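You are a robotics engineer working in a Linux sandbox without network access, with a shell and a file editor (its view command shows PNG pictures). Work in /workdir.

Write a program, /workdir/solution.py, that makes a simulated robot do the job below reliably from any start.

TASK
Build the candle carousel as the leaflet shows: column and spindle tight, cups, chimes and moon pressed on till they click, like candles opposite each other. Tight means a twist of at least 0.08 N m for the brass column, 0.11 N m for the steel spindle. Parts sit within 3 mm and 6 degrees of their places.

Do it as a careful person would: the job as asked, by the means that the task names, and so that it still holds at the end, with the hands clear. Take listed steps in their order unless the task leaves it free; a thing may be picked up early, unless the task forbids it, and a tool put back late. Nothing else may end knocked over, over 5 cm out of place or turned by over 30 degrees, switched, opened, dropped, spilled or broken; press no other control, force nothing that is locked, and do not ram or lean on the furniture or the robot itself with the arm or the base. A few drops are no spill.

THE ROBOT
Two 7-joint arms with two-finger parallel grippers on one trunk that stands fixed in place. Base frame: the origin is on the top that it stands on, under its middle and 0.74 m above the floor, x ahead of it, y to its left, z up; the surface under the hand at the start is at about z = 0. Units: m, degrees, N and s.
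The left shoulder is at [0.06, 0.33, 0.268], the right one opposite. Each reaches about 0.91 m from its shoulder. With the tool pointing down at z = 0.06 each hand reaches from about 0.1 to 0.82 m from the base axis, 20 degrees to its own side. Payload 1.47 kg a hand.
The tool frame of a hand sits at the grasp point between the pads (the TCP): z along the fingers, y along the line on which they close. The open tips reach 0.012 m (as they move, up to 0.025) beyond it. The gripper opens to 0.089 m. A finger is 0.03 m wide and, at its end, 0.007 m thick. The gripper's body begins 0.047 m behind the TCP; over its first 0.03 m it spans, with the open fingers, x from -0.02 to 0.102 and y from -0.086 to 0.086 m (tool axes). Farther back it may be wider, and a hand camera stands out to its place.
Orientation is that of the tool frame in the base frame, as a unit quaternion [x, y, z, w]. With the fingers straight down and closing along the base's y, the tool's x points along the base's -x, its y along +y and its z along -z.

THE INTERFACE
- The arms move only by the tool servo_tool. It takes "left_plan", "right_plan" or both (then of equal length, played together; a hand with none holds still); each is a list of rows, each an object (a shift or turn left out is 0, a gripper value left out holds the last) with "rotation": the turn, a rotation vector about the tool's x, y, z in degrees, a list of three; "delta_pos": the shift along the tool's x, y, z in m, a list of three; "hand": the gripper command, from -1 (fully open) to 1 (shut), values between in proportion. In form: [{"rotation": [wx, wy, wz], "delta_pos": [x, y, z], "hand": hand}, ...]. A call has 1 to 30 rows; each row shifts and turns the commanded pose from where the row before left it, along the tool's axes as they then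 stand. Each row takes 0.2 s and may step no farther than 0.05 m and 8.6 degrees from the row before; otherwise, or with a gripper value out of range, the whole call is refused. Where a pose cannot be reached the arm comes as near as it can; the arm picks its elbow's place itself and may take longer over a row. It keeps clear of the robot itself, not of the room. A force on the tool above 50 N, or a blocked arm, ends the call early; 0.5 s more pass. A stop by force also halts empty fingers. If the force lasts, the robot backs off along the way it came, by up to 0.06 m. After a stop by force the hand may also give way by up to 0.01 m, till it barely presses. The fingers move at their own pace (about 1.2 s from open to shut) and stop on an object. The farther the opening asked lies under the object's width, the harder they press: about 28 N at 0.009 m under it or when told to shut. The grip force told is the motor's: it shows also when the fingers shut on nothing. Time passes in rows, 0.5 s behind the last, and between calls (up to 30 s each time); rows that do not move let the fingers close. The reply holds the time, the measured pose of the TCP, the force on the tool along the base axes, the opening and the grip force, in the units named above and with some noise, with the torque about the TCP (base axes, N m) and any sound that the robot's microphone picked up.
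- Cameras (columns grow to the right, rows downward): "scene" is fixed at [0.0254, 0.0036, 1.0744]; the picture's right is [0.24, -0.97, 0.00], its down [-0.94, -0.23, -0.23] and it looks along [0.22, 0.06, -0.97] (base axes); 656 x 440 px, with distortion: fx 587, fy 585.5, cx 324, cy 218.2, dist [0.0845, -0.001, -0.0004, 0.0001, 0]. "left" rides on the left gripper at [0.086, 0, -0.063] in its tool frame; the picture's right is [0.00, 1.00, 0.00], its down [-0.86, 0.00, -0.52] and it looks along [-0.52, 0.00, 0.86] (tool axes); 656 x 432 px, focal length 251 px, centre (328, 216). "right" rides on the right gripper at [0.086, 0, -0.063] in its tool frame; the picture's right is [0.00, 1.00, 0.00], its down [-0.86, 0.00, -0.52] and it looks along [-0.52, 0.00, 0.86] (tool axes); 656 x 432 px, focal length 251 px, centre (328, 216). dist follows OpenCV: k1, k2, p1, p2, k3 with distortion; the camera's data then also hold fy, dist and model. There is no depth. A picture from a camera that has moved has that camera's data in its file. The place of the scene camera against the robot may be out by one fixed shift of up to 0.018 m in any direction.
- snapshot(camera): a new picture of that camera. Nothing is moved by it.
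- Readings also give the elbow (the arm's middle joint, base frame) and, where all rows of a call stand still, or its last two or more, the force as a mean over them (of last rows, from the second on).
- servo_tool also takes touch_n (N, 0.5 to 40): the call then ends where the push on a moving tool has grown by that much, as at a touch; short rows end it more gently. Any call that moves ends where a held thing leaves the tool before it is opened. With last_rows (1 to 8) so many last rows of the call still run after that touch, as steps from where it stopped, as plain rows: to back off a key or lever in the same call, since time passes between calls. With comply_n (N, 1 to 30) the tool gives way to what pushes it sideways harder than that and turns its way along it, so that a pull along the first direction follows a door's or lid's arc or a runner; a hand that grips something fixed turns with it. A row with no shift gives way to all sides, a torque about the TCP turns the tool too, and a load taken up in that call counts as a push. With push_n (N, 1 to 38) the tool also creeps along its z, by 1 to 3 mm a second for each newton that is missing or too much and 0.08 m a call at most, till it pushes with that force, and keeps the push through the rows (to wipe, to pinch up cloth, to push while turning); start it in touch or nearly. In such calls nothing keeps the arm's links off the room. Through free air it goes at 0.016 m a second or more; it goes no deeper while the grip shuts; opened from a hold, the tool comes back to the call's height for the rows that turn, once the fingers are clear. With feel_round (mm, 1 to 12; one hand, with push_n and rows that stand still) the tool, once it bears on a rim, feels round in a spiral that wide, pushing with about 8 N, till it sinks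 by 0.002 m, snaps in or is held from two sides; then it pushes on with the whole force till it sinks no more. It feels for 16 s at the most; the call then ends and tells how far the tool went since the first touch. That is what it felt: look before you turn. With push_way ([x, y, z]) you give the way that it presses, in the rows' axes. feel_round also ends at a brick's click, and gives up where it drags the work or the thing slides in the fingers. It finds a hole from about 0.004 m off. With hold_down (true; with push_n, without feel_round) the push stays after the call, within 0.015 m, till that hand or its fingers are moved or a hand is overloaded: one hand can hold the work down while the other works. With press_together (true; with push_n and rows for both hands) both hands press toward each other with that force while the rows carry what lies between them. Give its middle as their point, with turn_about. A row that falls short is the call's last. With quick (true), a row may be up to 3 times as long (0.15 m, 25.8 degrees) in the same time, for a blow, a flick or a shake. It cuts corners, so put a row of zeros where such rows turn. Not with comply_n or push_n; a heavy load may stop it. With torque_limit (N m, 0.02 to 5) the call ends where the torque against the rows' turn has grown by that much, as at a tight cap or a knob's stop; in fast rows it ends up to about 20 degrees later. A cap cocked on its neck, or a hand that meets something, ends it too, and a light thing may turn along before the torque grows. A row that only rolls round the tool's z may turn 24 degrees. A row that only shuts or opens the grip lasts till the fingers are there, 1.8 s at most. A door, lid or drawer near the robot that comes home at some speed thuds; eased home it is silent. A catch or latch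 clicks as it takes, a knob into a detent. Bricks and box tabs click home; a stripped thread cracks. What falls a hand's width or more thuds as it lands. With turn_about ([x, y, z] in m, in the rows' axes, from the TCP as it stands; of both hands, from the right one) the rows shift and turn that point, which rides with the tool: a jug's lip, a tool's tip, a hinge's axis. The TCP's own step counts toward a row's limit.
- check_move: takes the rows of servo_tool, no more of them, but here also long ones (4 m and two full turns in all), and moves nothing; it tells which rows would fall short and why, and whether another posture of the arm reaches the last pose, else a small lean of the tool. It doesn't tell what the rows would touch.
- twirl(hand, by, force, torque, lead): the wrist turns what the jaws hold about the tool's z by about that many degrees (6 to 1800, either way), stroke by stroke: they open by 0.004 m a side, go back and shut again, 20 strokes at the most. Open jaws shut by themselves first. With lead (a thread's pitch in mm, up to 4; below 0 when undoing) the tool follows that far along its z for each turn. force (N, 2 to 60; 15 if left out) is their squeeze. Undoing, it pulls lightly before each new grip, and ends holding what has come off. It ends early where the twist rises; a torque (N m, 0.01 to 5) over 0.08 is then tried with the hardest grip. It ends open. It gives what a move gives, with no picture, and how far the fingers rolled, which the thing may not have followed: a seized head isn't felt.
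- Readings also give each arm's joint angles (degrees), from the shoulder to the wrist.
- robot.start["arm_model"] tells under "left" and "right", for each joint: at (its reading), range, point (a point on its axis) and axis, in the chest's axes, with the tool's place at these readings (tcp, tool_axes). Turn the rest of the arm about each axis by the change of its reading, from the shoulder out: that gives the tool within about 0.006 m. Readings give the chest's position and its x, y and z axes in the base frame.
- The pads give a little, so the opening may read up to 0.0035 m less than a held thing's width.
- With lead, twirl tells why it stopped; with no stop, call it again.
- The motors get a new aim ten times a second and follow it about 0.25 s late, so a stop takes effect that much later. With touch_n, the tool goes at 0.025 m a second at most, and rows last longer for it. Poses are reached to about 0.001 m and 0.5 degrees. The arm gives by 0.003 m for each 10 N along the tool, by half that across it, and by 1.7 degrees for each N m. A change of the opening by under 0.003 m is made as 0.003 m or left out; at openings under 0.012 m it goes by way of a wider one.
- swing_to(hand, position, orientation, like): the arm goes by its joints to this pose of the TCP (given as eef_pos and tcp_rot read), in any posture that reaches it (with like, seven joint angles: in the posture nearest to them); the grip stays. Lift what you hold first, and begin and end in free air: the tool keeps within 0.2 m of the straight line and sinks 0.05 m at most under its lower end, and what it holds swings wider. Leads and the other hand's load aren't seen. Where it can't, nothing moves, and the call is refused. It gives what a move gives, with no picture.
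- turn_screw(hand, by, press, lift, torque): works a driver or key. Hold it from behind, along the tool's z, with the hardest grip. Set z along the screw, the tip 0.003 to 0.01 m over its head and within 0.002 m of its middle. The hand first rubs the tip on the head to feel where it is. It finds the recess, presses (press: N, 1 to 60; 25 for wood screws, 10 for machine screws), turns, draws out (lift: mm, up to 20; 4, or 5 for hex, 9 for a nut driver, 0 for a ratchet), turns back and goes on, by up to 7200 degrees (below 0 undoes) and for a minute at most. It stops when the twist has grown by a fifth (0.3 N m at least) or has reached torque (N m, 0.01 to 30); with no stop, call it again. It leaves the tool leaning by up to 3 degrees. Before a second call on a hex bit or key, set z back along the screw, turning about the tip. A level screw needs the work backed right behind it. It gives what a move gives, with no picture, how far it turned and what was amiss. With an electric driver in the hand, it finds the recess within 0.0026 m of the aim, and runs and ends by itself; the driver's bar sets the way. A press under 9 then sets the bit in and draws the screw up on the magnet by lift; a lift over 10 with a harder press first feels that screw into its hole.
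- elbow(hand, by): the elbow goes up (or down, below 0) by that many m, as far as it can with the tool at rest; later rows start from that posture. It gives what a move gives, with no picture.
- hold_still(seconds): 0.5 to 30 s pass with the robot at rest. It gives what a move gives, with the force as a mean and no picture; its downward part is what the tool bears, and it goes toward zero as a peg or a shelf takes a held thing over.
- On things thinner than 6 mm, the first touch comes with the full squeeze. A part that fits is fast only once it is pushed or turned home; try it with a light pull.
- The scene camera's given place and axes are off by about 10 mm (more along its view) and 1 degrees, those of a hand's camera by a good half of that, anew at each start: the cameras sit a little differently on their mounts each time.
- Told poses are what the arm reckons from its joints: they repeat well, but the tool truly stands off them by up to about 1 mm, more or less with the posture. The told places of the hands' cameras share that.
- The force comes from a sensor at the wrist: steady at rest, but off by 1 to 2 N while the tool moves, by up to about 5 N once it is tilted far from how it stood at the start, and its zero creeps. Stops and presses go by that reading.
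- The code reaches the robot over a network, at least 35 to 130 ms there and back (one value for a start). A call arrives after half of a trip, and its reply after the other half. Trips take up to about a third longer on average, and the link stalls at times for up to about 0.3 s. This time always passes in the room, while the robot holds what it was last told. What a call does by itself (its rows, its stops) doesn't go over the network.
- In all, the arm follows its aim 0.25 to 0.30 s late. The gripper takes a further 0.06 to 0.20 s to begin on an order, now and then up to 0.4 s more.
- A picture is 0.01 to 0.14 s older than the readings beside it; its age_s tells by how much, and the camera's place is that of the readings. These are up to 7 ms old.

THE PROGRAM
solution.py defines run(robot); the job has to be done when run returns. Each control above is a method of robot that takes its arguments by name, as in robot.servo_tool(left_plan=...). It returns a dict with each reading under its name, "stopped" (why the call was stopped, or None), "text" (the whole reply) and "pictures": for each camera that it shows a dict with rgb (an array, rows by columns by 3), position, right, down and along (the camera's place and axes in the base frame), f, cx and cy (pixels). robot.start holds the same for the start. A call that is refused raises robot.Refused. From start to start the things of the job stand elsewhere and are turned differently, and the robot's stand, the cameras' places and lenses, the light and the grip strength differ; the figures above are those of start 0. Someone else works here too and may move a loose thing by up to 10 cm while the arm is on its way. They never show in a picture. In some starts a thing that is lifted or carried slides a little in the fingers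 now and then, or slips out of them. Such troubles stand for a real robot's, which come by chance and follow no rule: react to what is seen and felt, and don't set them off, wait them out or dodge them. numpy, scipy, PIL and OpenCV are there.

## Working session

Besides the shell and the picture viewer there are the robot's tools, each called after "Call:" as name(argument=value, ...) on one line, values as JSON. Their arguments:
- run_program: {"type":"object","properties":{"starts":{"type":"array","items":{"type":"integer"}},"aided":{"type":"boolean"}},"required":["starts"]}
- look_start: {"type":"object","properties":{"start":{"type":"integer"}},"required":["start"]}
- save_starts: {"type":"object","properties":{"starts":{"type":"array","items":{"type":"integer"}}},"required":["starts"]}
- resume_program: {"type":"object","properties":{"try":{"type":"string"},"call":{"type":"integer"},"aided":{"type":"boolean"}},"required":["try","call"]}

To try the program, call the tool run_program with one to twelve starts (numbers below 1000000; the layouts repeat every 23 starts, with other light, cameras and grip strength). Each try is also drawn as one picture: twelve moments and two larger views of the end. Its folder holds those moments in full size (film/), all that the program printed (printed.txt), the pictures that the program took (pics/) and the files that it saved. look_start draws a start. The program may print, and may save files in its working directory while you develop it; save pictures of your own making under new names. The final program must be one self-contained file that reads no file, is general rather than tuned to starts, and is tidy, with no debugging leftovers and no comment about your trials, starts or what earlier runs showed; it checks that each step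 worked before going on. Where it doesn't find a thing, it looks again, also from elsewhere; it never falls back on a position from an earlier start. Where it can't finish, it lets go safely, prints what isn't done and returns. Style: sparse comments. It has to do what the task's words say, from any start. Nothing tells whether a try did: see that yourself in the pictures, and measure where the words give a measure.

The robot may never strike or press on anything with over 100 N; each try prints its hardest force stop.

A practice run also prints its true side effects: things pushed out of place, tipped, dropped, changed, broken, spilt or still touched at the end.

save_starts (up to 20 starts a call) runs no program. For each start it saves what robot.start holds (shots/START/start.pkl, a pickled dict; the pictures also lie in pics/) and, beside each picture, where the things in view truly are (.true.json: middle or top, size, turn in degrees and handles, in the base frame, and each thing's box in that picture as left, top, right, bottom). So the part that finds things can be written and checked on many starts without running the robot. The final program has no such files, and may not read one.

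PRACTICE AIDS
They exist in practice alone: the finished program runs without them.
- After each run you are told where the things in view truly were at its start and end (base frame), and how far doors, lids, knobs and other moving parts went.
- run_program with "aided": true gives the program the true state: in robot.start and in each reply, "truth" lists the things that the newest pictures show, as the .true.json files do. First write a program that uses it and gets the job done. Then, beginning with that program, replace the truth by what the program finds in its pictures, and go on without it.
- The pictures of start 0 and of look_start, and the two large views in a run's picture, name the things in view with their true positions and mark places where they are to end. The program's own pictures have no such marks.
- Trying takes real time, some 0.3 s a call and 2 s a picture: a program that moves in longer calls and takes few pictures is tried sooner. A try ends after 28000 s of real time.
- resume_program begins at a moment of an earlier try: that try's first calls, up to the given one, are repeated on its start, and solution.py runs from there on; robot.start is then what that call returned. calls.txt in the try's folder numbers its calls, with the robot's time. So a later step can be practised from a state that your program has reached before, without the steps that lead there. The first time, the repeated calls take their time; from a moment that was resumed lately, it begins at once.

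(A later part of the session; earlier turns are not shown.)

View /workdir/dev/v/a.png

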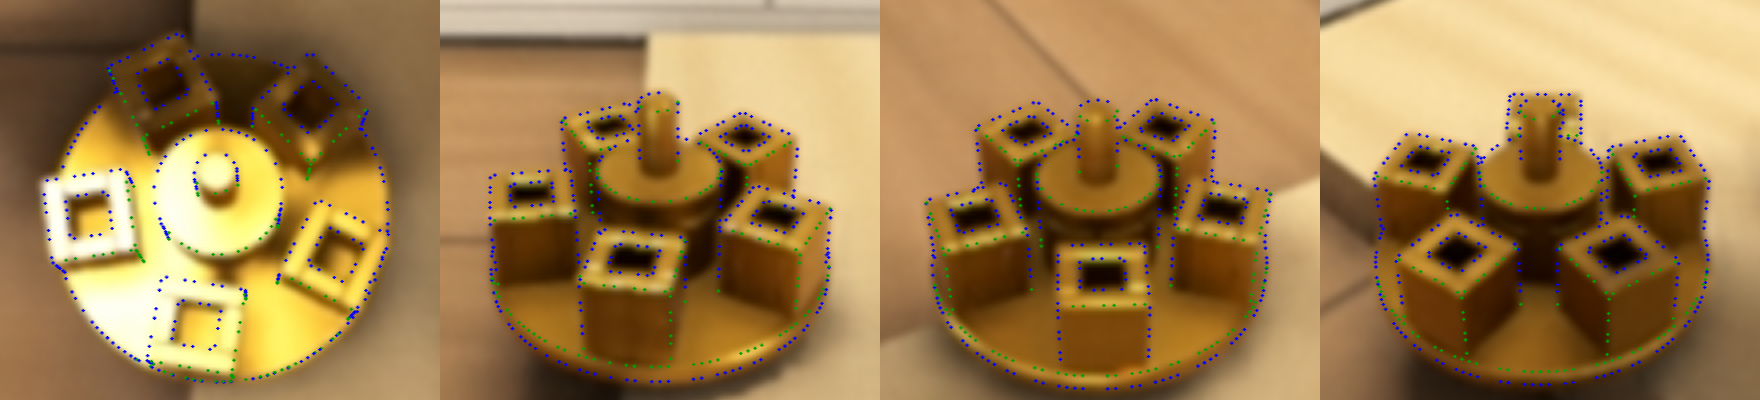

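```bash
cd /workdir && ls -la . dev dev/src runs && wc -l dev/src/*.py dev/*.py
```

```text
.:
total 48
drwxr-xr-x  7 agent agent  4096 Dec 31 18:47 .
drwxr-xr-x 22 root  root   4096 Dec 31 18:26 ..
drwxr-xr-x  4 agent agent  4096 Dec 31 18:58 dev
drwxr-xr-x  2 agent agent  4096 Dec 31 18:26 pics
drwxr-xr-x  6 agent agent  4096 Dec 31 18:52 runs
drwxr-xr-x 25 agent agent  4096 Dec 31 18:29 shots
-rw-r--r--  1 agent agent 12433 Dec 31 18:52 solution.py
drwxr-xr-x  3 agent agent  4096 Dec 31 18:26 start0

dev:
total 72
drwxr-xr-x 4 agent agent 4096 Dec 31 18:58 .
drwxr-xr-x 7 agent agent 4096 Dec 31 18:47 ..
-rw-r--r-- 1 agent agent  695 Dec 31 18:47 ba0.py
-rw-r--r-- 1 agent agent 3005 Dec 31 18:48 ba1.py
-rw-r--r-- 1 agent agent  896 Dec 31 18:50 ba2.py
-rw-r--r-- 1 agent agent 7076 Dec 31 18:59 dims.py
-rw-r--r-- 1 agent agent 1977 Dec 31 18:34 exlib.py
-rw-r--r-- 1 agent agent 1225 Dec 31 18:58 lib.py
-rw-r--r-- 1 agent agent  922 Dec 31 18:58 p0.pkl
-rw-r--r-- 1 agent agent  631 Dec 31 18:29 sheet.py
drwxr-xr-x 2 agent agent 4096 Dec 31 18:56 src
-rw-r--r-- 1 agent agent 1172 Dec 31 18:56 t1.py
-rw-r--r-- 1 agent agent 1673 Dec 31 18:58 t2.py
-rw-r--r-- 1 agent agent 2053 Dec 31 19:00 t3.py
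-rw-r--r-- 1 agent agent 1038 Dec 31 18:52 t_arm.py
-rw-r--r-- 1 agent agent  475 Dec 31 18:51 t_kin.py
drwxr-xr-x 2 agent agent 4096 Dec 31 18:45 v

dev/src:
total 36
drwxr-xr-x 2 agent agent 4096 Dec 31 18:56 .
drwxr-xr-x 4 agent agent 4096 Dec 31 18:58 ..
-rw-r--r-- 1 agent agent 2508 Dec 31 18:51 a_geo.py
-rw-r--r-- 1 agent agent 4948 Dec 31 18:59 b_shape.py
-rw-r--r-- 1 agent agent 5445 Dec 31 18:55 d_kin.py
-rw-r--r-- 1 agent agent 7950 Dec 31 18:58 e_fit.py

runs:
total 24
drwxr-xr-x 6 agent agent 4096 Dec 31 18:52 .
drwxr-xr-x 7 agent agent 4096 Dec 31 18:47 ..
drwxr-xr-x 3 agent agent 4096 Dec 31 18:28 002_start1
drwxr-xr-x 4 agent agent 4096 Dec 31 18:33 004_start0
drwxr-xr-x 4 agent agent 4096 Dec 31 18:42 005_start0
drwxr-xr-x 4 agent agent 4096 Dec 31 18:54 006_start0
  107 dev/src/a_geo.py
   97 dev/src/b_shape.py
   99 dev/src/d_kin.py
  155 dev/src/e_fit.py
   13 dev/ba0.py
   52 dev/ba1.py
   13 dev/ba2.py
   96 dev/dims.py
   35 dev/exlib.py
   19 dev/lib.py
   12 dev/sheet.py
   15 dev/t1.py
   23 dev/t2.py
   22 dev/t3.py
   17 dev/t_arm.py
   11 dev/t_kin.py
  786 total
```

```bash
cd /workdir && cat dev/src/a_geo.py dev/src/b_shape.py
```

```text
"""Builds the candle carousel with two arms, guided by the hand cameras."""
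import itertools

import cv2
import numpy as np
from scipy.optimize import least_squares
from scipy.spatial import ConvexHull
from scipy.spatial.transform import Rotation

MM = 0.001
HANDS = ("left", "right")
OTHER = {"left": "right", "right": "left"}
EX, EY, EZ = np.eye(3)


# ---------------------------------------------------------------- geometry

def unit(v):
    v = np.asarray(v, float)
    return v / np.maximum(np.linalg.norm(v, axis=-1, keepdims=True), 1e-12)


def norm(v):
    return np.linalg.norm(v, axis=-1)


def frame(rot=None, pos=(0, 0, 0)):
    T = np.eye(4)
    if rot is not None:
        T[:3, :3] = rot
    T[:3, 3] = pos
    return T


def shift(x=0.0, y=0.0, z=0.0):
    return frame(None, (x, y, z))


def turn(axis, degrees):
    return frame(Rotation.from_rotvec(unit(axis) * np.radians(degrees)).as_matrix())


def twist(v):
    return frame(Rotation.from_rotvec(v[3:6]).as_matrix(), v[:3])


def untwist(T):
    return np.r_[T[:3, 3], Rotation.from_matrix(T[:3, :3]).as_rotvec()]


def inv(T):
    return frame(T[:3, :3].T, -T[:3, :3].T @ T[:3, 3])


def apply(T, points):
    return np.asarray(points, float) @ T[:3, :3].T + T[:3, 3]


def moved(T, by):
    return shift(*by) @ T


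def angle(a, b):
    return np.degrees(np.arccos(np.clip(np.sum(unit(a) * unit(b), -1), -1, 1)))


def apart(A, B):
    """Distance and angle between two poses."""
    v = untwist(inv(A) @ B)
    return norm(v[:3]), np.degrees(norm(v[3:]))


def yaw_of(T):
    return np.degrees(np.arctan2(T[1, 0] - T[0, 1], T[0, 0] + T[1, 1]))


def tilt_of(T):
    return angle(T[:3, 2], EZ)


def upright(pos, yaw=0.0):
    return moved(turn(EZ, yaw), pos)


def aligning(a, b):
    """The smallest rotation that takes direction a to b."""
    axis = np.cross(a, b)
    if norm(axis) < 1e-9:
        axis = np.cross(a, [0.6, 0.48, 0.64])
    return turn(axis, angle(a, b))


def between(A, B, s):
    rot = Rotation.from_matrix(A[:3, :3].T @ B[:3, :3]).as_rotvec()
    return frame(A[:3, :3] @ Rotation.from_rotvec(rot * s).as_matrix(), A[:3, 3] + s * (B[:3, 3] - A[:3, 3]))


def cross_matrix(w):
    return np.array([[0, -w[2], w[1]], [w[2], 0, -w[0]], [-w[1], w[0], 0]])


DOWN = frame(np.diag([-1.0, 1.0, -1.0]))


def pointing(yaw, lean=0.0, roll=0.0):
    """Tool pointing down with its camera behind it as seen along yaw, leaning forward and sideways."""
    return turn(EZ, yaw) @ turn(EY, -lean) @ turn(EX, roll) @ DOWN


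# ---------------------------------------------------------------- shapes (sizes in mm)

def circle(r, z, x=0.0, y=0.0, n=32):
    a = np.arange(n) * 2 * np.pi / n
    return np.c_[x + r * np.cos(a), y + r * np.sin(a), np.full(n, z)]


def lathe(*profile, x=0.0, y=0.0, n=24):
    return np.vstack([circle(r, z, x, y, n) for r, z in profile])


def rod(r, z0, z1, **where):
    return lathe((r, z0), (r, z1), **where)


def block(xs, ys, zs):
    return np.array(list(itertools.product(xs, ys, zs)), float)


def square(half, z, x=0.0):
    return np.array([(x + half, half, z), (x - half, half, z), (x - half, -half, z), (x + half, -half, z)])


def along(a, b, spacing):
    n = max(1, round(norm(b - a) / spacing))
    return a + (np.arange(n)[:, None] + 0.5) / n * (b - a)


class Shape:
    """A union of convex pieces, with samples along every edge that can show in a picture.

    marks are (outline, face normal, tone): holes and painted lines, darker (-1) or brighter (+1) inside.
    """

    def __init__(self, pieces, marks=(), tone=0, spacing=1.3):
        rows, planes, self.pieces = [], [], [np.asarray(p) * MM for p in pieces]
        for points in self.pieces:
            hull = ConvexHull(points)
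            planes.append(hull.equations[np.unique(hull.equations.round(5), axis=0, return_index=True)[1]])
            for i, (corners, beside) in enumerate(zip(hull.simplices, hull.neighbors)):
                for k, j in enumerate(beside):
                    n1, n2 = hull.equations[i, :3], hull.equations[j, :3]
                    if j > i and n1 @ n2 < 0.9998:
                        a, b = points[np.delete(corners, k)]
                        rows += [(p, unit(b - a), n1, n2, unit(n1 + n2), (n1 @ n2 < 0.5, tone, len(planes) - 1))
                                 for p in along(a, b, spacing * MM)]
        for outline, normal, mark_tone in marks:
            outline, normal = np.asarray(outline) * MM, np.asarray(normal, float)
            for a, b in zip(outline, np.roll(outline, -1, 0)):
                out = unit(np.cross(b - a, normal))
                out *= np.sign(out @ (a - outline.mean(0)))
                rows += [(p, unit(b - a), normal, normal, out, (2, mark_tone, -1)) for p in along(a, b, spacing * MM)]
        self.planes = np.vstack(planes)
        self.first = np.cumsum([0] + [len(p) for p in planes[:-1]])
        rows = np.array(rows)
        depth = self.depth(rows[:, 0])
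        mine = np.arange(len(planes)) == rows[:, 5, 2:3]
        probes = rows[:, 0] + 0.15 * MM * np.array([rows[:, 4], rows[:, 2] - 0.9 * rows[:, 3], rows[:, 3] - 0.9 * rows[:, 2]])
        buried = np.any([np.where(mine, 1, self.depth(p)).min(1) < 0 for p in probes], 0)
        rows = rows[np.where(rows[:, 5, 0] == 2, depth.min(1) > -0.2 * MM, ~buried)]
        self.at, self.tangent, self.n1, self.n2, self.out = rows[:, :5].transpose(1, 0, 2).copy()
        self.crease, self.tone = rows[:, 5, 0], rows[:, 5, 1]
        self.corners = np.vstack(self.pieces)
        self.middle = (self.corners.min(0) + self.corners.max(0)) / 2
        self.radius = norm(self.corners - self.middle).max()
        cells = np.floor(self.at / (2 * spacing * MM))
        self.skin = self.at[np.unique(cells, axis=0, return_index=True)[1]]

    def depth(self, points):
        """How far each point is outside of each piece."""
        return np.maximum.reduceat(points @ self.planes[:, :3].T + self.planes[:, 3], self.first, 1)

    def crossing(self, eye, points):
        """Where the lines from the eye (0) through the points (1) enter each piece; inf where they miss."""
        slope = ((points - eye) @ self.planes[:, :3].T).astype(np.float32)
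        room = -(self.planes[:, :3] @ eye + self.planes[:, 3] + 0.1 * MM).astype(np.float32)
        t = room / np.where(np.abs(slope) < 1e-9, np.float32(1e-9), slope)
        enter = np.maximum.reduceat(np.where(slope < 0, t, 0), self.first, 1)
        leave = np.minimum.reduceat(np.where(slope < 0, np.inf, t), self.first, 1)
        return np.where(enter < leave, enter, np.inf).min(1)

    def contour(self, eye, most=260):
        """The edge samples seen from the eye, and how surely each shows: 1 on the outer outline."""
        sight = eye - self.at
        f1, f2 = (sight * self.n1).sum(1) > 0, (sight * self.n2).sum(1) > 0
        index = np.flatnonzero((f1 != f2) | (f1 & (self.crease > 0)))
        index = index[np.linspace(0, len(index) - 1, min(len(index), most)).astype(int)]
        hit = self.crossing(eye, self.at[index] + 0.25 * MM * self.out[index] * (self.crease[index, None] < 2))
        index, hit = index[hit > 1], hit[hit > 1]
        rim = (f1 != f2)[index]
        clear = (rim & ((hit - 1) * norm(sight[index]) > 3 * MM)) | (self.crease[index] == 2)
        return index, np.where(rim & np.isinf(hit), 1, np.where(clear, 0.6, 0.2))

    def tones(self, index, trust):
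        return self.tone[index] * ((trust == 1) | (self.crease[index] == 2))
```

```bash
cd /workdir && cat dev/src/d_kin.py dev/src/e_fit.py
```

```text
# ---------------------------------------------------------------- the arms

# Balls round the links of the stretched-out arm, from its shoulder: link, x, y, z, radius.
ARM_BALLS = np.array([
    (0, 0, 0, -0.24, 0.052), (0, 0, 0, -0.2, 0.052), (0, 0, 0, -0.16, 0.052), (0, 0, 0, -0.12, 0.052),
    (1, 0, 0, -0.08, 0.052), (1, 0, 0.01, -0.04, 0.054), (1, 0, 0, 0, 0.052), (1, 0, 0.04, 0, 0.052),
    (2, 0, 0.075, 0, 0.052), (2, 0, 0.075, 0.045, 0.048), (2, 0, 0.06, 0.085, 0.048), (2, 0, 0.02, 0.1, 0.05),
    (2, 0, 0, 0.125, 0.05), (2, 0, 0, 0.16, 0.05), (3, 0, 0, 0.2, 0.05), (3, 0.025, -0.005, 0.245, 0.052),
    (3, 0.0525, 0, 0.293, 0.05), (3, 0.0525, -0.04, 0.293, 0.05), (4, 0.0525, -0.075, 0.293, 0.05),
    (4, 0.025, -0.07, 0.33, 0.047), (4, 0, -0.045, 0.36, 0.047), (4, -0.025, -0.005, 0.38, 0.048),
    (4, -0.025, 0, 0.42, 0.047), (4, -0.025, 0, 0.46, 0.047), (5, -0.025, 0, 0.5, 0.046),
    (5, -0.025, -0.025, 0.53, 0.044), (5, -0.025, -0.06, 0.56, 0.038), (5, -0.025, -0.07, 0.6, 0.038),
    (5, -0.025, -0.06, 0.6355, 0.044), (5, -0.025, -0.02, 0.6355, 0.044), (6, -0.025, 0.025, 0.6355, 0.044),
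    (6, -0.063, 0.01, 0.64, 0.044), (6, -0.101, 0, 0.635, 0.044), (6, -0.101, 0, 0.665, 0.044),
    (6, -0.101, 0, 0.695, 0.044), (6, -0.101, 0, 0.725, 0.044)])
BALL_LINK = ARM_BALLS[:, 0].astype(int)
BALL_RADIUS = ARM_BALLS[:, 4]


class Arm:
    """Kinematics of one arm; joint angles in degrees, batched along the first axis."""

    def __init__(self, model, chest):
        back, points, axes = chest, [], []
        for point, axis, at in zip(np.array(model["point"]), unit(model["axis"]), model["at"]):
            points.append(apply(back, point))
            axes.append(back[:3, :3] @ axis)
            back = back @ shift(*point) @ turn(axis, -at) @ shift(*-point)
        self.tool = back @ frame(Rotation.from_matrix(np.array(model["tool_axes"]).T).as_matrix(), model["tcp"])
        self.points, self.axes = np.array(points), np.array(axes)
        self.spin = np.array([cross_matrix(w) for w in axes])
        self.spin2 = self.spin @ self.spin
        self.low, self.high = np.array(model["range"]).T
        self.shoulder = self.points[0]
        self.side = np.sign(self.axes[0, 2])
        self.centres = self.shoulder + ARM_BALLS[:, 1:4] * (1, self.side, 1)

    def links(self, q):
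        a = np.radians(q)[:, :, None, None]
        joint = np.zeros((len(q), 7, 4, 4))
        joint[..., :3, :3] = np.eye(3) + np.sin(a) * self.spin + (1 - np.cos(a)) * self.spin2
        joint[..., :3, 3] = self.points - (joint[..., :3, :3] @ self.points[:, :, None])[..., 0]
        joint[..., 3, 3] = 1
        out = np.empty((len(q), 8, 4, 4))
        out[:, 0] = np.eye(4)
        for i in range(7):
            out[:, i + 1] = out[:, i] @ joint[:, i]
        return out

    def pose(self, q):
        return self.links(np.atleast_2d(q))[:, 7] @ self.tool

    def balls(self, q):
        L = self.links(np.atleast_2d(q))[:, BALL_LINK]
        return (L[..., :3, :3] @ self.centres[:, :, None])[..., 0] + L[..., :3, 3]

    def solve(self, targets, q, rounds=30):
        """Joint angles near q that reach the targets, and which of them do."""
        q = np.array(q, float)
        for i in range(rounds + 1):
            L = self.links(q)
            T = L[:, 7] @ self.tool
            rot = Rotation.from_matrix(targets[..., :3, :3] @ T[:, :3, :3].transpose(0, 2, 1)).as_rotvec()
            miss = np.c_[targets[..., :3, 3] - T[:, :3, 3], 0.25 * rot]
            if i == rounds or norm(miss).max() < 2e-5:
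                return q, norm(miss) < 3e-4
            w = (L[:, :7, :3, :3] @ self.axes[:, :, None])[..., 0]
            p = (L[:, :7, :3, :3] @ self.points[:, :, None])[..., 0] + L[:, :7, :3, 3]
            J = np.concatenate([np.cross(w, T[:, None, :3, 3] - p), 0.25 * w], 2)
            damping = (1e-5 + 0.02 * norm(miss))[:, None, None] * np.eye(6)
            step = np.degrees(J @ np.linalg.solve(J.transpose(0, 2, 1) @ J + damping, miss[..., None]))[..., 0]
            q += step / np.maximum(1, np.abs(step).max(1, keepdims=True) / 25)

    def room(self, q):
        return np.minimum(q - self.low, self.high - q).min(-1)

    def awkwardness(self, q):
        tight = np.maximum(0, 25 - np.minimum(q - self.low, self.high - q))
        straight_wrist = np.maximum(0, 25 - np.abs(q[..., 5]))
        elbow = self.balls(q)[:, 16, 2]
        return ((tight ** 2).sum(-1) + straight_wrist ** 2) / 300 + 8 * np.maximum(0, 0.52 - elbow) + (q[..., 2] / 150) ** 2

    def postures(self, target, near=None):
        """Different joint sets that reach the target, within the joints' ranges."""
        wrist = apply(target, (0, 0, -0.2)) - self.shoulder
        bearing = np.degrees(np.arctan2(wrist[1], wrist[0]))
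        side = self.side
        seeds = np.array([(side * (bearing - swivel), -10, side * swivel, 125, roll, 60 if abs(roll) < 100 else -30, 0)
                          for swivel in (-60, -30, 0, 30, 60) for roll in (-150, -70, 0, 70, 150)], float)
        rot = Rotation.from_matrix(self.pose(seeds)[:, :3, :3].transpose(0, 2, 1) @ target[:3, :3]).as_quat()
        seeds[:, 6] = side * np.degrees(2 * np.arctan2(rot[:, 2], rot[:, 3]))
        if near is not None:
            seeds = np.vstack([near, seeds])
        q, reached = self.solve(target, seeds)
        q = (q + 178) % 360 - 178
        q[:, 3] = (q[:, 3] + 90) % 360 - 90
        return q[reached & (self.room(q) > 4)]


# ---------------------------------------------------------------- pictures and edge fitting

def adjoint(T):
    R = T[:3, :3]
    return np.block([[R, cross_matrix(T[:3, 3]) @ R], [np.zeros((3, 3)), R]])


def spread(mm, degrees):
    return np.r_[np.broadcast_to(mm, 3) * MM, np.radians(np.broadcast_to(degrees, 3))]


class Pose:
    """An estimated pose: T is the estimate, sigma how far along its own axes it may be from where it began."""

    def __init__(self, T, sigma=None):
        self.T, self.first, self.sigma = T.copy(), T.copy(), sigma


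class Body(Pose):
    def __init__(self, shape, T, sigma=None):
        super().__init__(T, sigma)
        self.shape = shape


class View:
    """One picture; mount corrects the told place of the camera on its hand, error that of the hand."""

    def __init__(self, picture, mount, fingers=()):
        self.rgb = cv2.GaussianBlur(picture["rgb"].astype(np.float32), (0, 0), 0.6)
        axes = np.c_[picture["right"], picture["down"], picture["along"]]
        self.told = frame(Rotation.from_matrix(axes).as_matrix(), picture["position"])
        self.f, self.centre = picture["f"], np.array([picture["cx"], picture["cy"]]) - 0.5
        self.size = np.array(self.rgb.shape[1::-1])
        self.mount, self.error, self.fingers = mount, Pose(np.eye(4)), list(fingers)

    def camera(self, riding=False):
        return self.told @ self.mount.T if riding else self.told @ self.mount.T @ self.error.T

    def pixels(self, local):
        return local[..., :2] / np.maximum(local[..., 2:], 1e-3) * self.f + self.centre

    def project(self, points):
        return self.pixels(apply(inv(self.camera()), points))

    def within(self, uv, margin=3):
        return ((uv > margin) & (uv < self.size - 1 - margin)).all(-1)

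    def ground(self, uv, z):
        """Where the pixels' rays meet the level z."""
        C = self.camera()
        rays = np.c_[(np.atleast_2d(uv) - self.centre) / self.f, np.ones(np.size(uv) // 2)] @ C[:3, :3].T
        return C[:3, 3] + rays * (z - C[2, 3]) / np.minimum(rays[:, 2:], -1e-3)

    def sample(self, uv, image=None):
        uv = uv.astype(np.float32)
        return cv2.remap(self.rgb if image is None else image, uv[..., 0], uv[..., 1], cv2.INTER_LINEAR,
                         borderMode=cv2.BORDER_REPLICATE)

    def hidden(self, points, others):
        eye, hidden = self.camera()[:3, 3], np.zeros(len(points), bool)
        rays, reach = unit(points - eye), norm(points - eye)
        for other in others:
            to_middle = apply(other.T, other.shape.middle) - eye
            near = ~hidden & (norm(np.cross(rays, to_middle)) < other.shape.radius)
            near &= reach > norm(to_middle) - other.shape.radius
            if near.any():
                back = inv(other.T)
                hidden[near] = other.shape.crossing(apply(back, eye), apply(back, points[near])) < 0.995
        return hidden

    def contour(self, body, others=(), most=260):
        T = inv(self.camera()) @ body.T
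        if T[2, 3] + body.shape.radius < 0.02:
            return np.zeros(0, int), np.zeros(0)
        index, trust = body.shape.contour(inv(T)[:3, 3], most)
        local = apply(T, body.shape.at[index])
        seen = self.within(self.pixels(local)) & (local[:, 2] > 0.02)
        index, trust = index[seen], trust[seen]
        seen = ~self.hidden(apply(body.T, body.shape.at[index]), [o for o in [*self.fingers, *others] if o is not body])
        return index[seen], trust[seen]

    def lines(self, body, index):
        """The samples in the camera's frame, their pixels and the outward normals there."""
        T = inv(self.camera(body in self.fingers)) @ body.T
        local = apply(T, body.shape.at[index])
        uv = self.pixels(local)
        run = unit(self.pixels(local + 1e-4 * body.shape.tangent[index] @ T[:3, :3].T) - uv)
        out = self.pixels(local + 1e-4 * body.shape.out[index] @ T[:3, :3].T) - uv
        normal = run[:, ::-1] * (1, -1)
        return local, uv, normal * np.where((normal * out).sum(1, keepdims=True) < 0, -1, 1)

    def edges(self, uv, normal, reach, tone):
        """Offset and strength (0 to 1) of the likeliest edge across each sample."""
        steps = np.arange(-np.ceil(reach) - 1.5, np.ceil(reach) + 1.6, 0.5)
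        line = uv[:, None] + steps[:, None] * normal[:, None]
        side = normal[:, None, ::-1] * (1, -1)
        colour = (self.sample(line) + self.sample(line + side) + self.sample(line - side)) / 3
        change = colour[:, 2:] - colour[:, :-2]
        slope, level = norm(change), colour[:, 1:-1] + 25
        relative = change / level
        contrast = np.sqrt(relative.mean(2) ** 2 + 9 * relative.var(2))
        contrast[change.sum(2) * tone[:, None] > 0] = 0
        before, here, after = slope[:, :-2], slope[:, 1:-1], slope[:, 2:]
        offset = steps[2:-2] + 0.25 * np.clip((before - after) / np.minimum(before - 2 * here + after, -1e-6), -1, 1)
        strength = contrast[:, 1:-1] ** 2 / (contrast[:, 1:-1] ** 2 + 0.05 ** 2) * ((here >= before) & (here > after))
        merit = strength * (1 + 0.15 * np.log(contrast[:, 1:-1] + 1e-3)) * np.exp(-0.7 * (offset / reach) ** 2)
        best = np.arange(len(uv)), merit.argmax(1)
        return offset[best], strength[best]


def fit(sights, others=(), reaches=(6, 4, 3, 2, 1.5, 1.5), most=260):
    """Moves every pose with a sigma until the bodies' edges lie on those in the views; sights are (view, body)."""
    linked = [p for view, body in sights for p in (body, view.mount, view.error) if p.sigma is not None]
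    free = list(dict.fromkeys(linked))
    bodies = list(dict.fromkeys([*others, *(b for v, b in sights if b not in v.fingers)]))
    for reach in reaches:
        matches = []
        for view, body in sights:
            index, trust = view.contour(body, bodies, most)
            if len(index) > 5:
                _, uv, normal = view.lines(body, index)
                offset, strength = view.edges(uv, normal, reach, body.shape.tones(index, trust))
                weight = strength * trust * min(1, 60 / len(index))
                matches.append((view, body, index, uv + offset[:, None] * normal, normal, weight))
        for _ in range(2):
            H = np.diag(np.concatenate([p.sigma ** -2.0 for p in free]))
            g = H @ np.concatenate([untwist(inv(p.T) @ p.first) for p in free])
            for view, body, index, found, normal, weight in matches:
                riding = body in view.fingers
                T = inv(view.camera(riding)) @ body.T
                local = apply(T, body.shape.at[index])
                miss = ((found - view.pixels(local)) * normal).sum(1)
                a = view.f / local[:, 2:] * np.c_[normal, -(normal * local[:, :2]).sum(1) / local[:, 2]]
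                J, links = np.c_[a, np.cross(local, a)], np.zeros((6, len(g)))
                for pose, link in ((body, adjoint(T)), (view.mount, -np.eye(6)), (view.error, -np.eye(6) * (not riding))):
                    if pose.sigma is not None:
                        links[:, 6 * free.index(pose):6 * free.index(pose) + 6] = link
                w = weight / (0.35 * reach) ** 2 / (1 + (miss / (0.45 * reach)) ** 2)
                H += links.T @ (J.T * w) @ J @ links
                g += links.T @ (J.T * w) @ miss
            for pose, step in zip(free, np.linalg.solve(H, g).reshape(-1, 6)):
                pose.T = pose.T @ twist(step)


def agreement(view, body, others=(), tolerance=0.8):
    """How much of the body's outline lies on edges in the view (0 to 1), and how long it is in samples."""
    index, trust = view.contour(body, others)
    index, trust = index[trust > 0.5], trust[trust > 0.5]
    if len(index) < 6:
        return 0.0, 0
    _, uv, normal = view.lines(body, index)
    offset, strength = view.edges(uv, normal, 2 * tolerance, body.shape.tones(index, trust))
    return float(np.mean(strength * np.exp(-0.5 * (offset / tolerance) ** 2))), len(index)
```

```bash
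cd /workdir && cat dev/lib.py dev/dims.py dev/exlib.py dev/sheet.py
```

```text
import glob,pickle,sys,time,json
for _f in sorted(glob.glob('/workdir/dev/src/*.py')): exec(compile(open(_f).read(),_f,'exec'))
sys.path.insert(0,'/workdir/dev')
from sheet import sheet
np.set_printoptions(precision=2,suppress=True,linewidth=200)
def draw(view,bodies,centre=None,half=60,scale=4,others=(),gamma=1.0,rot=True):
    c=view.project(apply(bodies[0].T,bodies[0].shape.middle)) if centre is None else np.array(centre,float)
    half=np.broadcast_to(half,2)
    o=np.round(c-half); M=np.array([[scale,0,-o[0]*scale],[0,scale,-o[1]*scale]],float)
    im=cv2.warpAffine(view.rgb[:,:,::-1].copy(),M,(int(2*half[0]*scale),int(2*half[1]*scale)),flags=cv2.INTER_CUBIC)
    im=(255*np.clip(im/255,0,1)**gamma).astype(np.uint8)
    for b in bodies:
        idx,outer=view.contour(b,list(others)+list(bodies),500)
        if len(idx)==0: continue
        _,uv,n=view.lines(b,idx)
        for p,k in zip((uv-o)*scale,outer>0.5):
            if scale>2: cv2.circle(im,(int(p[0]*8),int(p[1]*8)),8,(255,0,0) if k else (0,160,0),-1,cv2.LINE_AA,3)
            elif 0<=p[0]<im.shape[1]-1 and 0<=p[1]<im.shape[0]-1: im[int(p[1]+.5),int(p[0]+.5)]=(255,0,0) if k else (0,200,0)
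    return cv2.rotate(im,cv2.ROTATE_180) if rot else im
exec(open('/workdir/dev/lib.py').read())
from scipy.spatial import cKDTree
def fitdims(make,par,groups,fixed=(),reaches=(4,3,2,1.5,1.5),prior=1.0,others=(),verbose=True):
    """groups: list of (body, views); bodies share the shape make(**par)"""
    names=[k for k in par if k not in fixed]; par=dict(par); p0=dict(par)
    for reach in reaches:
        S=make(**par); D=[]
        for k in names:
            S2=make(**{**par,k:par[k]+0.01})
            j=cKDTree(S2.at+0.002*S2.out+0.001*S2.n1*S2.n2).query(S.at+0.002*S.out+0.001*S.n1*S.n2)[1]
            d=(S2.at[j]-S.at); d-=S.tangent*(d*S.tangent).sum(1)[:,None]; d[norm(d)>0.06*MM]=0
            D.append(d/0.01)
        D=np.array(D); M=[]
        for b,vs in groups:
            b.shape=S
            for v in vs:
                idx,outer=v.contour(b,others,700)
                if len(idx)<8: continue
                _,uv,n=v.lines(b,idx); mk=S.crease[idx]==2
                off,st=v.edges(uv,n,reach,S.tones(idx,outer))
                M.append((v,b,idx,uv+off[:,None]*n,n,st*outer*min(1,150/len(idx))))
        free=list(dict.fromkeys(p for v,b,*_ in M for p in (b,v.mount,v.error) if p.sigma is not None)); nd=len(names); N=nd+6*len(free)
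        th=np.zeros(nd)
        for it in range(3):
            H=np.diag(np.concatenate([np.full(nd,prior**-2.)]+[p.sigma**-2. for p in free]))
            g=H@np.concatenate([[p0[k]-par[k]-t for k,t in zip(names,th)]]+[untwist(inv(p.T)@p.first) for p in free]); E=[]
            for v,b,idx,found,n,w in M:
                rid=b in v.fingers; T=inv(v.camera(rid))@b.T; loc=apply(T,S.at[idx]+np.einsum('k,kij->ij',th,D[:,idx]))
                miss=((found-v.pixels(loc))*n).sum(1); a=v.f/loc[:,2:]*np.c_[n,-(n*loc[:,:2]).sum(1)/loc[:,2]]
                J6=np.c_[a,np.cross(loc,a)]; J=np.zeros((len(idx),N)); J[:,:nd]=np.einsum('kij,ij->ik',D[:,idx],a@T[:3,:3])
                for p,l in ((b,adjoint(T)),(v.mount,-np.eye(6)),(v.error,-np.eye(6)*(not rid))):
                    if p.sigma is not None: i=nd+6*free.index(p); J[:,i:i+6]=J6@l
                ww=w/(0.35*reach)**2/(1+(miss/(0.45*reach))**2); H+=(J.T*ww)@J; g+=(J.T*ww)@miss; E.append(miss[w>0.3*w.max()])
            s=np.linalg.solve(H,g); th+=s[:nd]
            for p,x in zip(free,s[nd:].reshape(-1,6)): p.T=p.T@twist(x)
        for k,t in zip(names,th): par[k]+=t
    sd=np.sqrt(np.diag(np.linalg.inv(H))[:nd]); S=make(**par)
    for b,vs in groups: b.shape=S
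    if verbose: print(' '.join('%s=%.2f(%.2f)'%(k,par[k],s) for k,s in zip(names,sd)),'| med',np.median(np.abs(np.concatenate(E))).round(2))
    return par
def pr(T): return '%s yaw %.1f tilt %.1f'%(T[:3,3]*1000,yaw_of(T),tilt_of(T))
def tip_z(opening):
    a=np.arccos((opening/2-0.008997)/0.055)-np.arctan2(42.039,35.465)
    return 0.012+0.035465*np.sin(a)+0.042039*(np.cos(a)-1)
def toolT(r,h): return frame(Rotation.from_quat(r[h+'_tcp_rot']).as_matrix(),r[h+'_eef_pos'])
def mk_base(R=78,H=14,ch=1.5,pr_=58,pinr=3,pinh=9,sr=3,sh=11,g1=72,g2=70,g3=19,g4=17.5):
    pins=[rod(pinr,H-1,H+pinh,x=pr_*np.cos(a),y=pr_*np.sin(a),n=12) for a in np.radians([45,135,225,315])]
    return Shape([lathe((R,1),(R,H-ch),(R-ch,H),n=96),rod(sr,H-1,H+sh,n=12)]+pins,[(circle(r,H,n=64),EZ,t) for r,t in ((g1,1),(g2,-1),(g3,1),(g4,-1))],tone=0,spacing=2)
def mk_finger(w=15.5,t=5.5,tip=0,c=1.5,bw=10,bt=12.5,bz=10,face=0):
    pad=np.vstack([block((-w,w),(face,t),(-42,tip-c)),block((c-w,w-c),(face,t),(tip,))])
    return Shape([pad,block((-bw,bw),(t-1,bt),(-45,-bz))],tone=-1,spacing=1.3)
NOM={'right':frame(Rotation.from_euler('zyx',[90,-31.15,0],degrees=True).as_matrix(),[0.0862,0,-0.0617]),'left':frame(Rotation.from_euler('zyx',[90,-31.15,0],degrees=True).as_matrix(),[0.0862,0,-0.0639])}
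def add_fingers(v,h,opening,S):
    T=v.told@inv(NOM[h]); v.fingers=[Body(S,T@turn(EZ,a)@shift(0,opening/2,tip_z(opening))) for a in (0,180)]
import inspect
def defaults(f): return {k:v.default for k,v in inspect.signature(f).parameters.items()}
def mk_finger(w=15.1,t=7,tip=-0.1,c=1.2,bw=7.4,bt=13.7,bz=10.5,face=0.15):
    pad=np.vstack([block((-w,w),(face,t),(-37,tip-c)),block((c-w,w-c),(face,t),(tip,))])
    return Shape([pad,block((-bw,bw),(t-1,bt),(-37,-bz))],tone=-1,spacing=1.3)
def mk_hub(R=25,d=3,sr=18.5,so=5.5,si=3.3,sh=16,br=8.5,bh=24,pr_=2.5,ph=34,b0=20,nr=7):
    ps=[rod(R,0,d,n=48),rod(nr,d-1,b0+1),rod(br,b0,bh),rod(pr_,bh-1,ph,n=12)]; ms=[]
    for k in range(5):
        T=turn(EZ,72*k); ps.append(apply(T,block((sr-so,sr+so),(-so,so),(d-1,sh)))); ms.append((apply(T,square(si,sh,sr)),EZ,0))
    return Shape(ps,ms)
def mk_chime(R=17,z0=1,r1=16,z1=6,r2=12.5,z2=12,r3=6,z3=17,kr=6,H=30,c=1):
    return Shape([lathe((R,0),(R,z0),(r1,z1),(r2,z2),(r3,z3),n=32),lathe((kr,z3-2),(kr,H-c),(kr-c,H))])
def mk_bar(L=49,w=5.5,h=7,R=8.5,H=12,hr=4,px=43,pr_=2,ph=19,z0=0):
    return Shape([block((-L,L),(-w,w),(z0,h)),rod(R,0,H)]+[rod(pr_,h-1,ph,x=x,n=10) for x in (-px,px)],[(circle(hr,H,n=16),EZ,0),(circle(hr,0,n=16),-EZ,0)])
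def mk_moon(r=7,h=17,cx=0,cz=29,R=12,ix=5,iz=31,ir=10,t=1.5,hr=2.8):
    d=np.hypot(ix-cx,iz-cz); mid=np.arctan2(iz-cz,ix-cx); a=np.arccos((R*R+d*d-ir*ir)/(2*R*d)); b=np.arccos((R*R-d*d-ir*ir)/(2*ir*d))
    A=mid+np.linspace(a,2*np.pi-a,13); B=mid+np.linspace(b,2*np.pi-b,13)
    O=np.c_[cx+R*np.cos(A),cz+R*np.sin(A)]; I=np.c_[ix+ir*np.cos(B),iz+ir*np.sin(B)]
    ps=[rod(r,0,h)]+[np.array([(x,y,z) for x,z in (O[k],O[k+1],I[k],I[k+1]) for y in (-t,t)]) for k in range(12)]
    return Shape(ps,[(circle(hr,0,n=12),-EZ,0)])
def mk_vane(pg=3,pl=14,b0=-3,b1=13,bw=4,bh=14,pitch=28,zc=7,w0=4.5,x1=52,w1=13.5,x2=60,w2=13.5,x3=67,w3=9,x4=71,w4=3,t=0.6):
    out=[(b1-1,w0),(x1,w1),(x2,w2),(x3,w3),(x4,w4)]
    blade=apply(shift(0,0,zc)@turn(EX,pitch),[(x,s*w,z) for x,w in out for s in (-1,1) for z in (-t,t)])
    return Shape([block((-pg,pg),(-pg,pg),(-pl,1)),block((b0,b1),(-bw,bw),(0,bh)),blade])
def load(run,hand='right',mount=None):
    P=[p for n,p in pickle.load(open(run+'/pics.pkl','rb'))]; S=mk_finger(); V=[View(p,mount) for p in P]
    for v,p in zip(V,P): add_fingers(v,p['cam'],p['reply'][p['cam']+'_opening'],S); v.error.sigma=spread(0.3,0.08)
    return V
def mk_hub(R=25,d0=2,d=5,sr=19,so=5.8,si=3.3,sh=18,br=8.5,bh=24,pr_=2.5,ph=34,b0=21,nr=7):
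    ps=[rod(R,d0,d,n=48),rod(nr,0,b0+1),rod(br,b0,bh),rod(pr_,bh-1,ph,n=12)]; ms=[]
    for k in range(5):
        T=turn(EZ,72*k); ps.append(apply(T,block((sr-so,sr+so),(-so,so),(d-1,sh)))); ms.append((apply(T,square(si,sh,sr)),EZ,0))
    return Shape(ps,ms)
def mk_column(r=9,H=75,nr=3.8,nh=87,sr=3,sh=99):
    return Shape([rod(r,0,H),rod(nr,H-1,nh,n=16),lathe((sr,nh-1),(sr,sh-1),(sr-1,sh),n=16)])
def mk_spindle(r=8,H=40,ch=50,nr=2.3,sh=72):
    return Shape([lathe((r,0),(r,H),(nr,ch)),rod(nr,ch-1,sh,n=12)])
def mk_cup(sr=7,d0=11,d1=13.5,R=16,r=9.5,H=28,hr=7):
    return Shape([rod(sr,0,d0+1),rod(R,d0,d1,n=32),rod(r,d1-1,H)],[(circle(hr,H,n=24),EZ,0)])
def mk_candle(r=6.5,H=94,tr=2,th=100):
    return Shape([lathe((r,0),(r,H),(tr,th))],spacing=1.6)
def board(x0,x1,y0,y1): return Body(Shape([block((x0,x1),(y0,y1),(0,18))],spacing=8),np.eye(4))
import numpy as np, cv2, pickle
from scipy.spatial.transform import Rotation as Rot
def nrm(v): v=np.array(v,float); return v/np.linalg.norm(v)
DOWN=np.diag([-1.,1,-1])
def Rz(a): return Rot.from_euler('z',a,degrees=True).as_matrix()
def Ry(a): return Rot.from_euler('y',a,degrees=True).as_matrix()
def Rx(a): return Rot.from_euler('x',a,degrees=True).as_matrix()
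class Ex:
    def __init__(s,robot): s.r=robot; s.last=robot.start; s.n=0; s.pics=[]
    def pose(s,h): return np.array(s.last[h+'_eef_pos']),Rot.from_quat(s.last[h+'_tcp_rot']).as_matrix()
    def rows(s,h,p,R,step=0.045,ang=8,hand=None):
        p0,R0=s.pose(h); p=np.array(p,float)
        rv=Rot.from_matrix(R0.T@R).as_rotvec(degrees=True)
        n=int(max(1,np.ceil(np.linalg.norm(p-p0)/step),np.ceil(np.linalg.norm(rv)/ang)))
        out=[]; Rc=R0
        for i in range(n):
            r={'rotation':(rv/n).tolist(),'delta_pos':(Rc.T@(p-p0)/n).tolist()}
            if hand is not None: r['hand']=hand
            out.append(r); Rc=Rc@Rot.from_rotvec(rv/n,degrees=True).as_matrix()
        return out
    def move(s,h,p,R,step=0.045,hand=None,**k):
        rows=s.rows(h,p,R,step,hand=hand)
        for i in range(0,len(rows),30):
            s.last=s.r.servo_tool(**{h+'_plan':rows[i:i+30]},**k)
        q,Q=s.pose(h)
        print('move',h,np.round(p,4),'err',np.round((q-p)*1000,1),round(np.degrees(Rot.from_matrix(Q.T@R).magnitude()),2),s.last['stopped'])
        return s.last
    def snap(s,c,name=None):
        r=s.r.snapshot(camera=c); p=r['pictures'][c]; p['reply']={k:v for k,v in s.last.items() if k not in ('pictures','text')}; p['cam']=c; s.pics.append((name,p)); s.keys=list(r)
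        return p
    def look(s,h,target,dist,R,name=None):
        along=R@np.array([-0.5184,0,0.8551]); c=np.array(target)-dist*along
        s.move(h,c-R@np.array([0.086,0,-0.063]),R); s.last=s.r.hold_still(seconds=0.5)
        return s.snap(h,name)
    def save(s): pickle.dump(s.pics,open('pics.pkl','wb'))
import cv2, numpy as np, sys
def sheet(files, out, cols=2, scale=1.0, labels=None):
    ims=[cv2.imread(f) if isinstance(f,str) else f for f in files]
    h=max(i.shape[0] for i in ims); w=max(i.shape[1] for i in ims)
    rows=(len(ims)+cols-1)//cols
    S=np.zeros((rows*h,cols*w,3),np.uint8)
    for k,i in enumerate(ims):
        i=i.copy()
        if labels: cv2.putText(i,str(labels[k]),(5,20),0,0.7,(0,255,0),2)
        S[k//cols*h:k//cols*h+i.shape[0],k%cols*w:k%cols*w+i.shape[1]]=i
    if scale!=1: S=cv2.resize(S,None,fx=scale,fy=scale,interpolation=cv2.INTER_AREA if scale<1 else cv2.INTER_CUBIC)
    cv2.imwrite(out,S)
```

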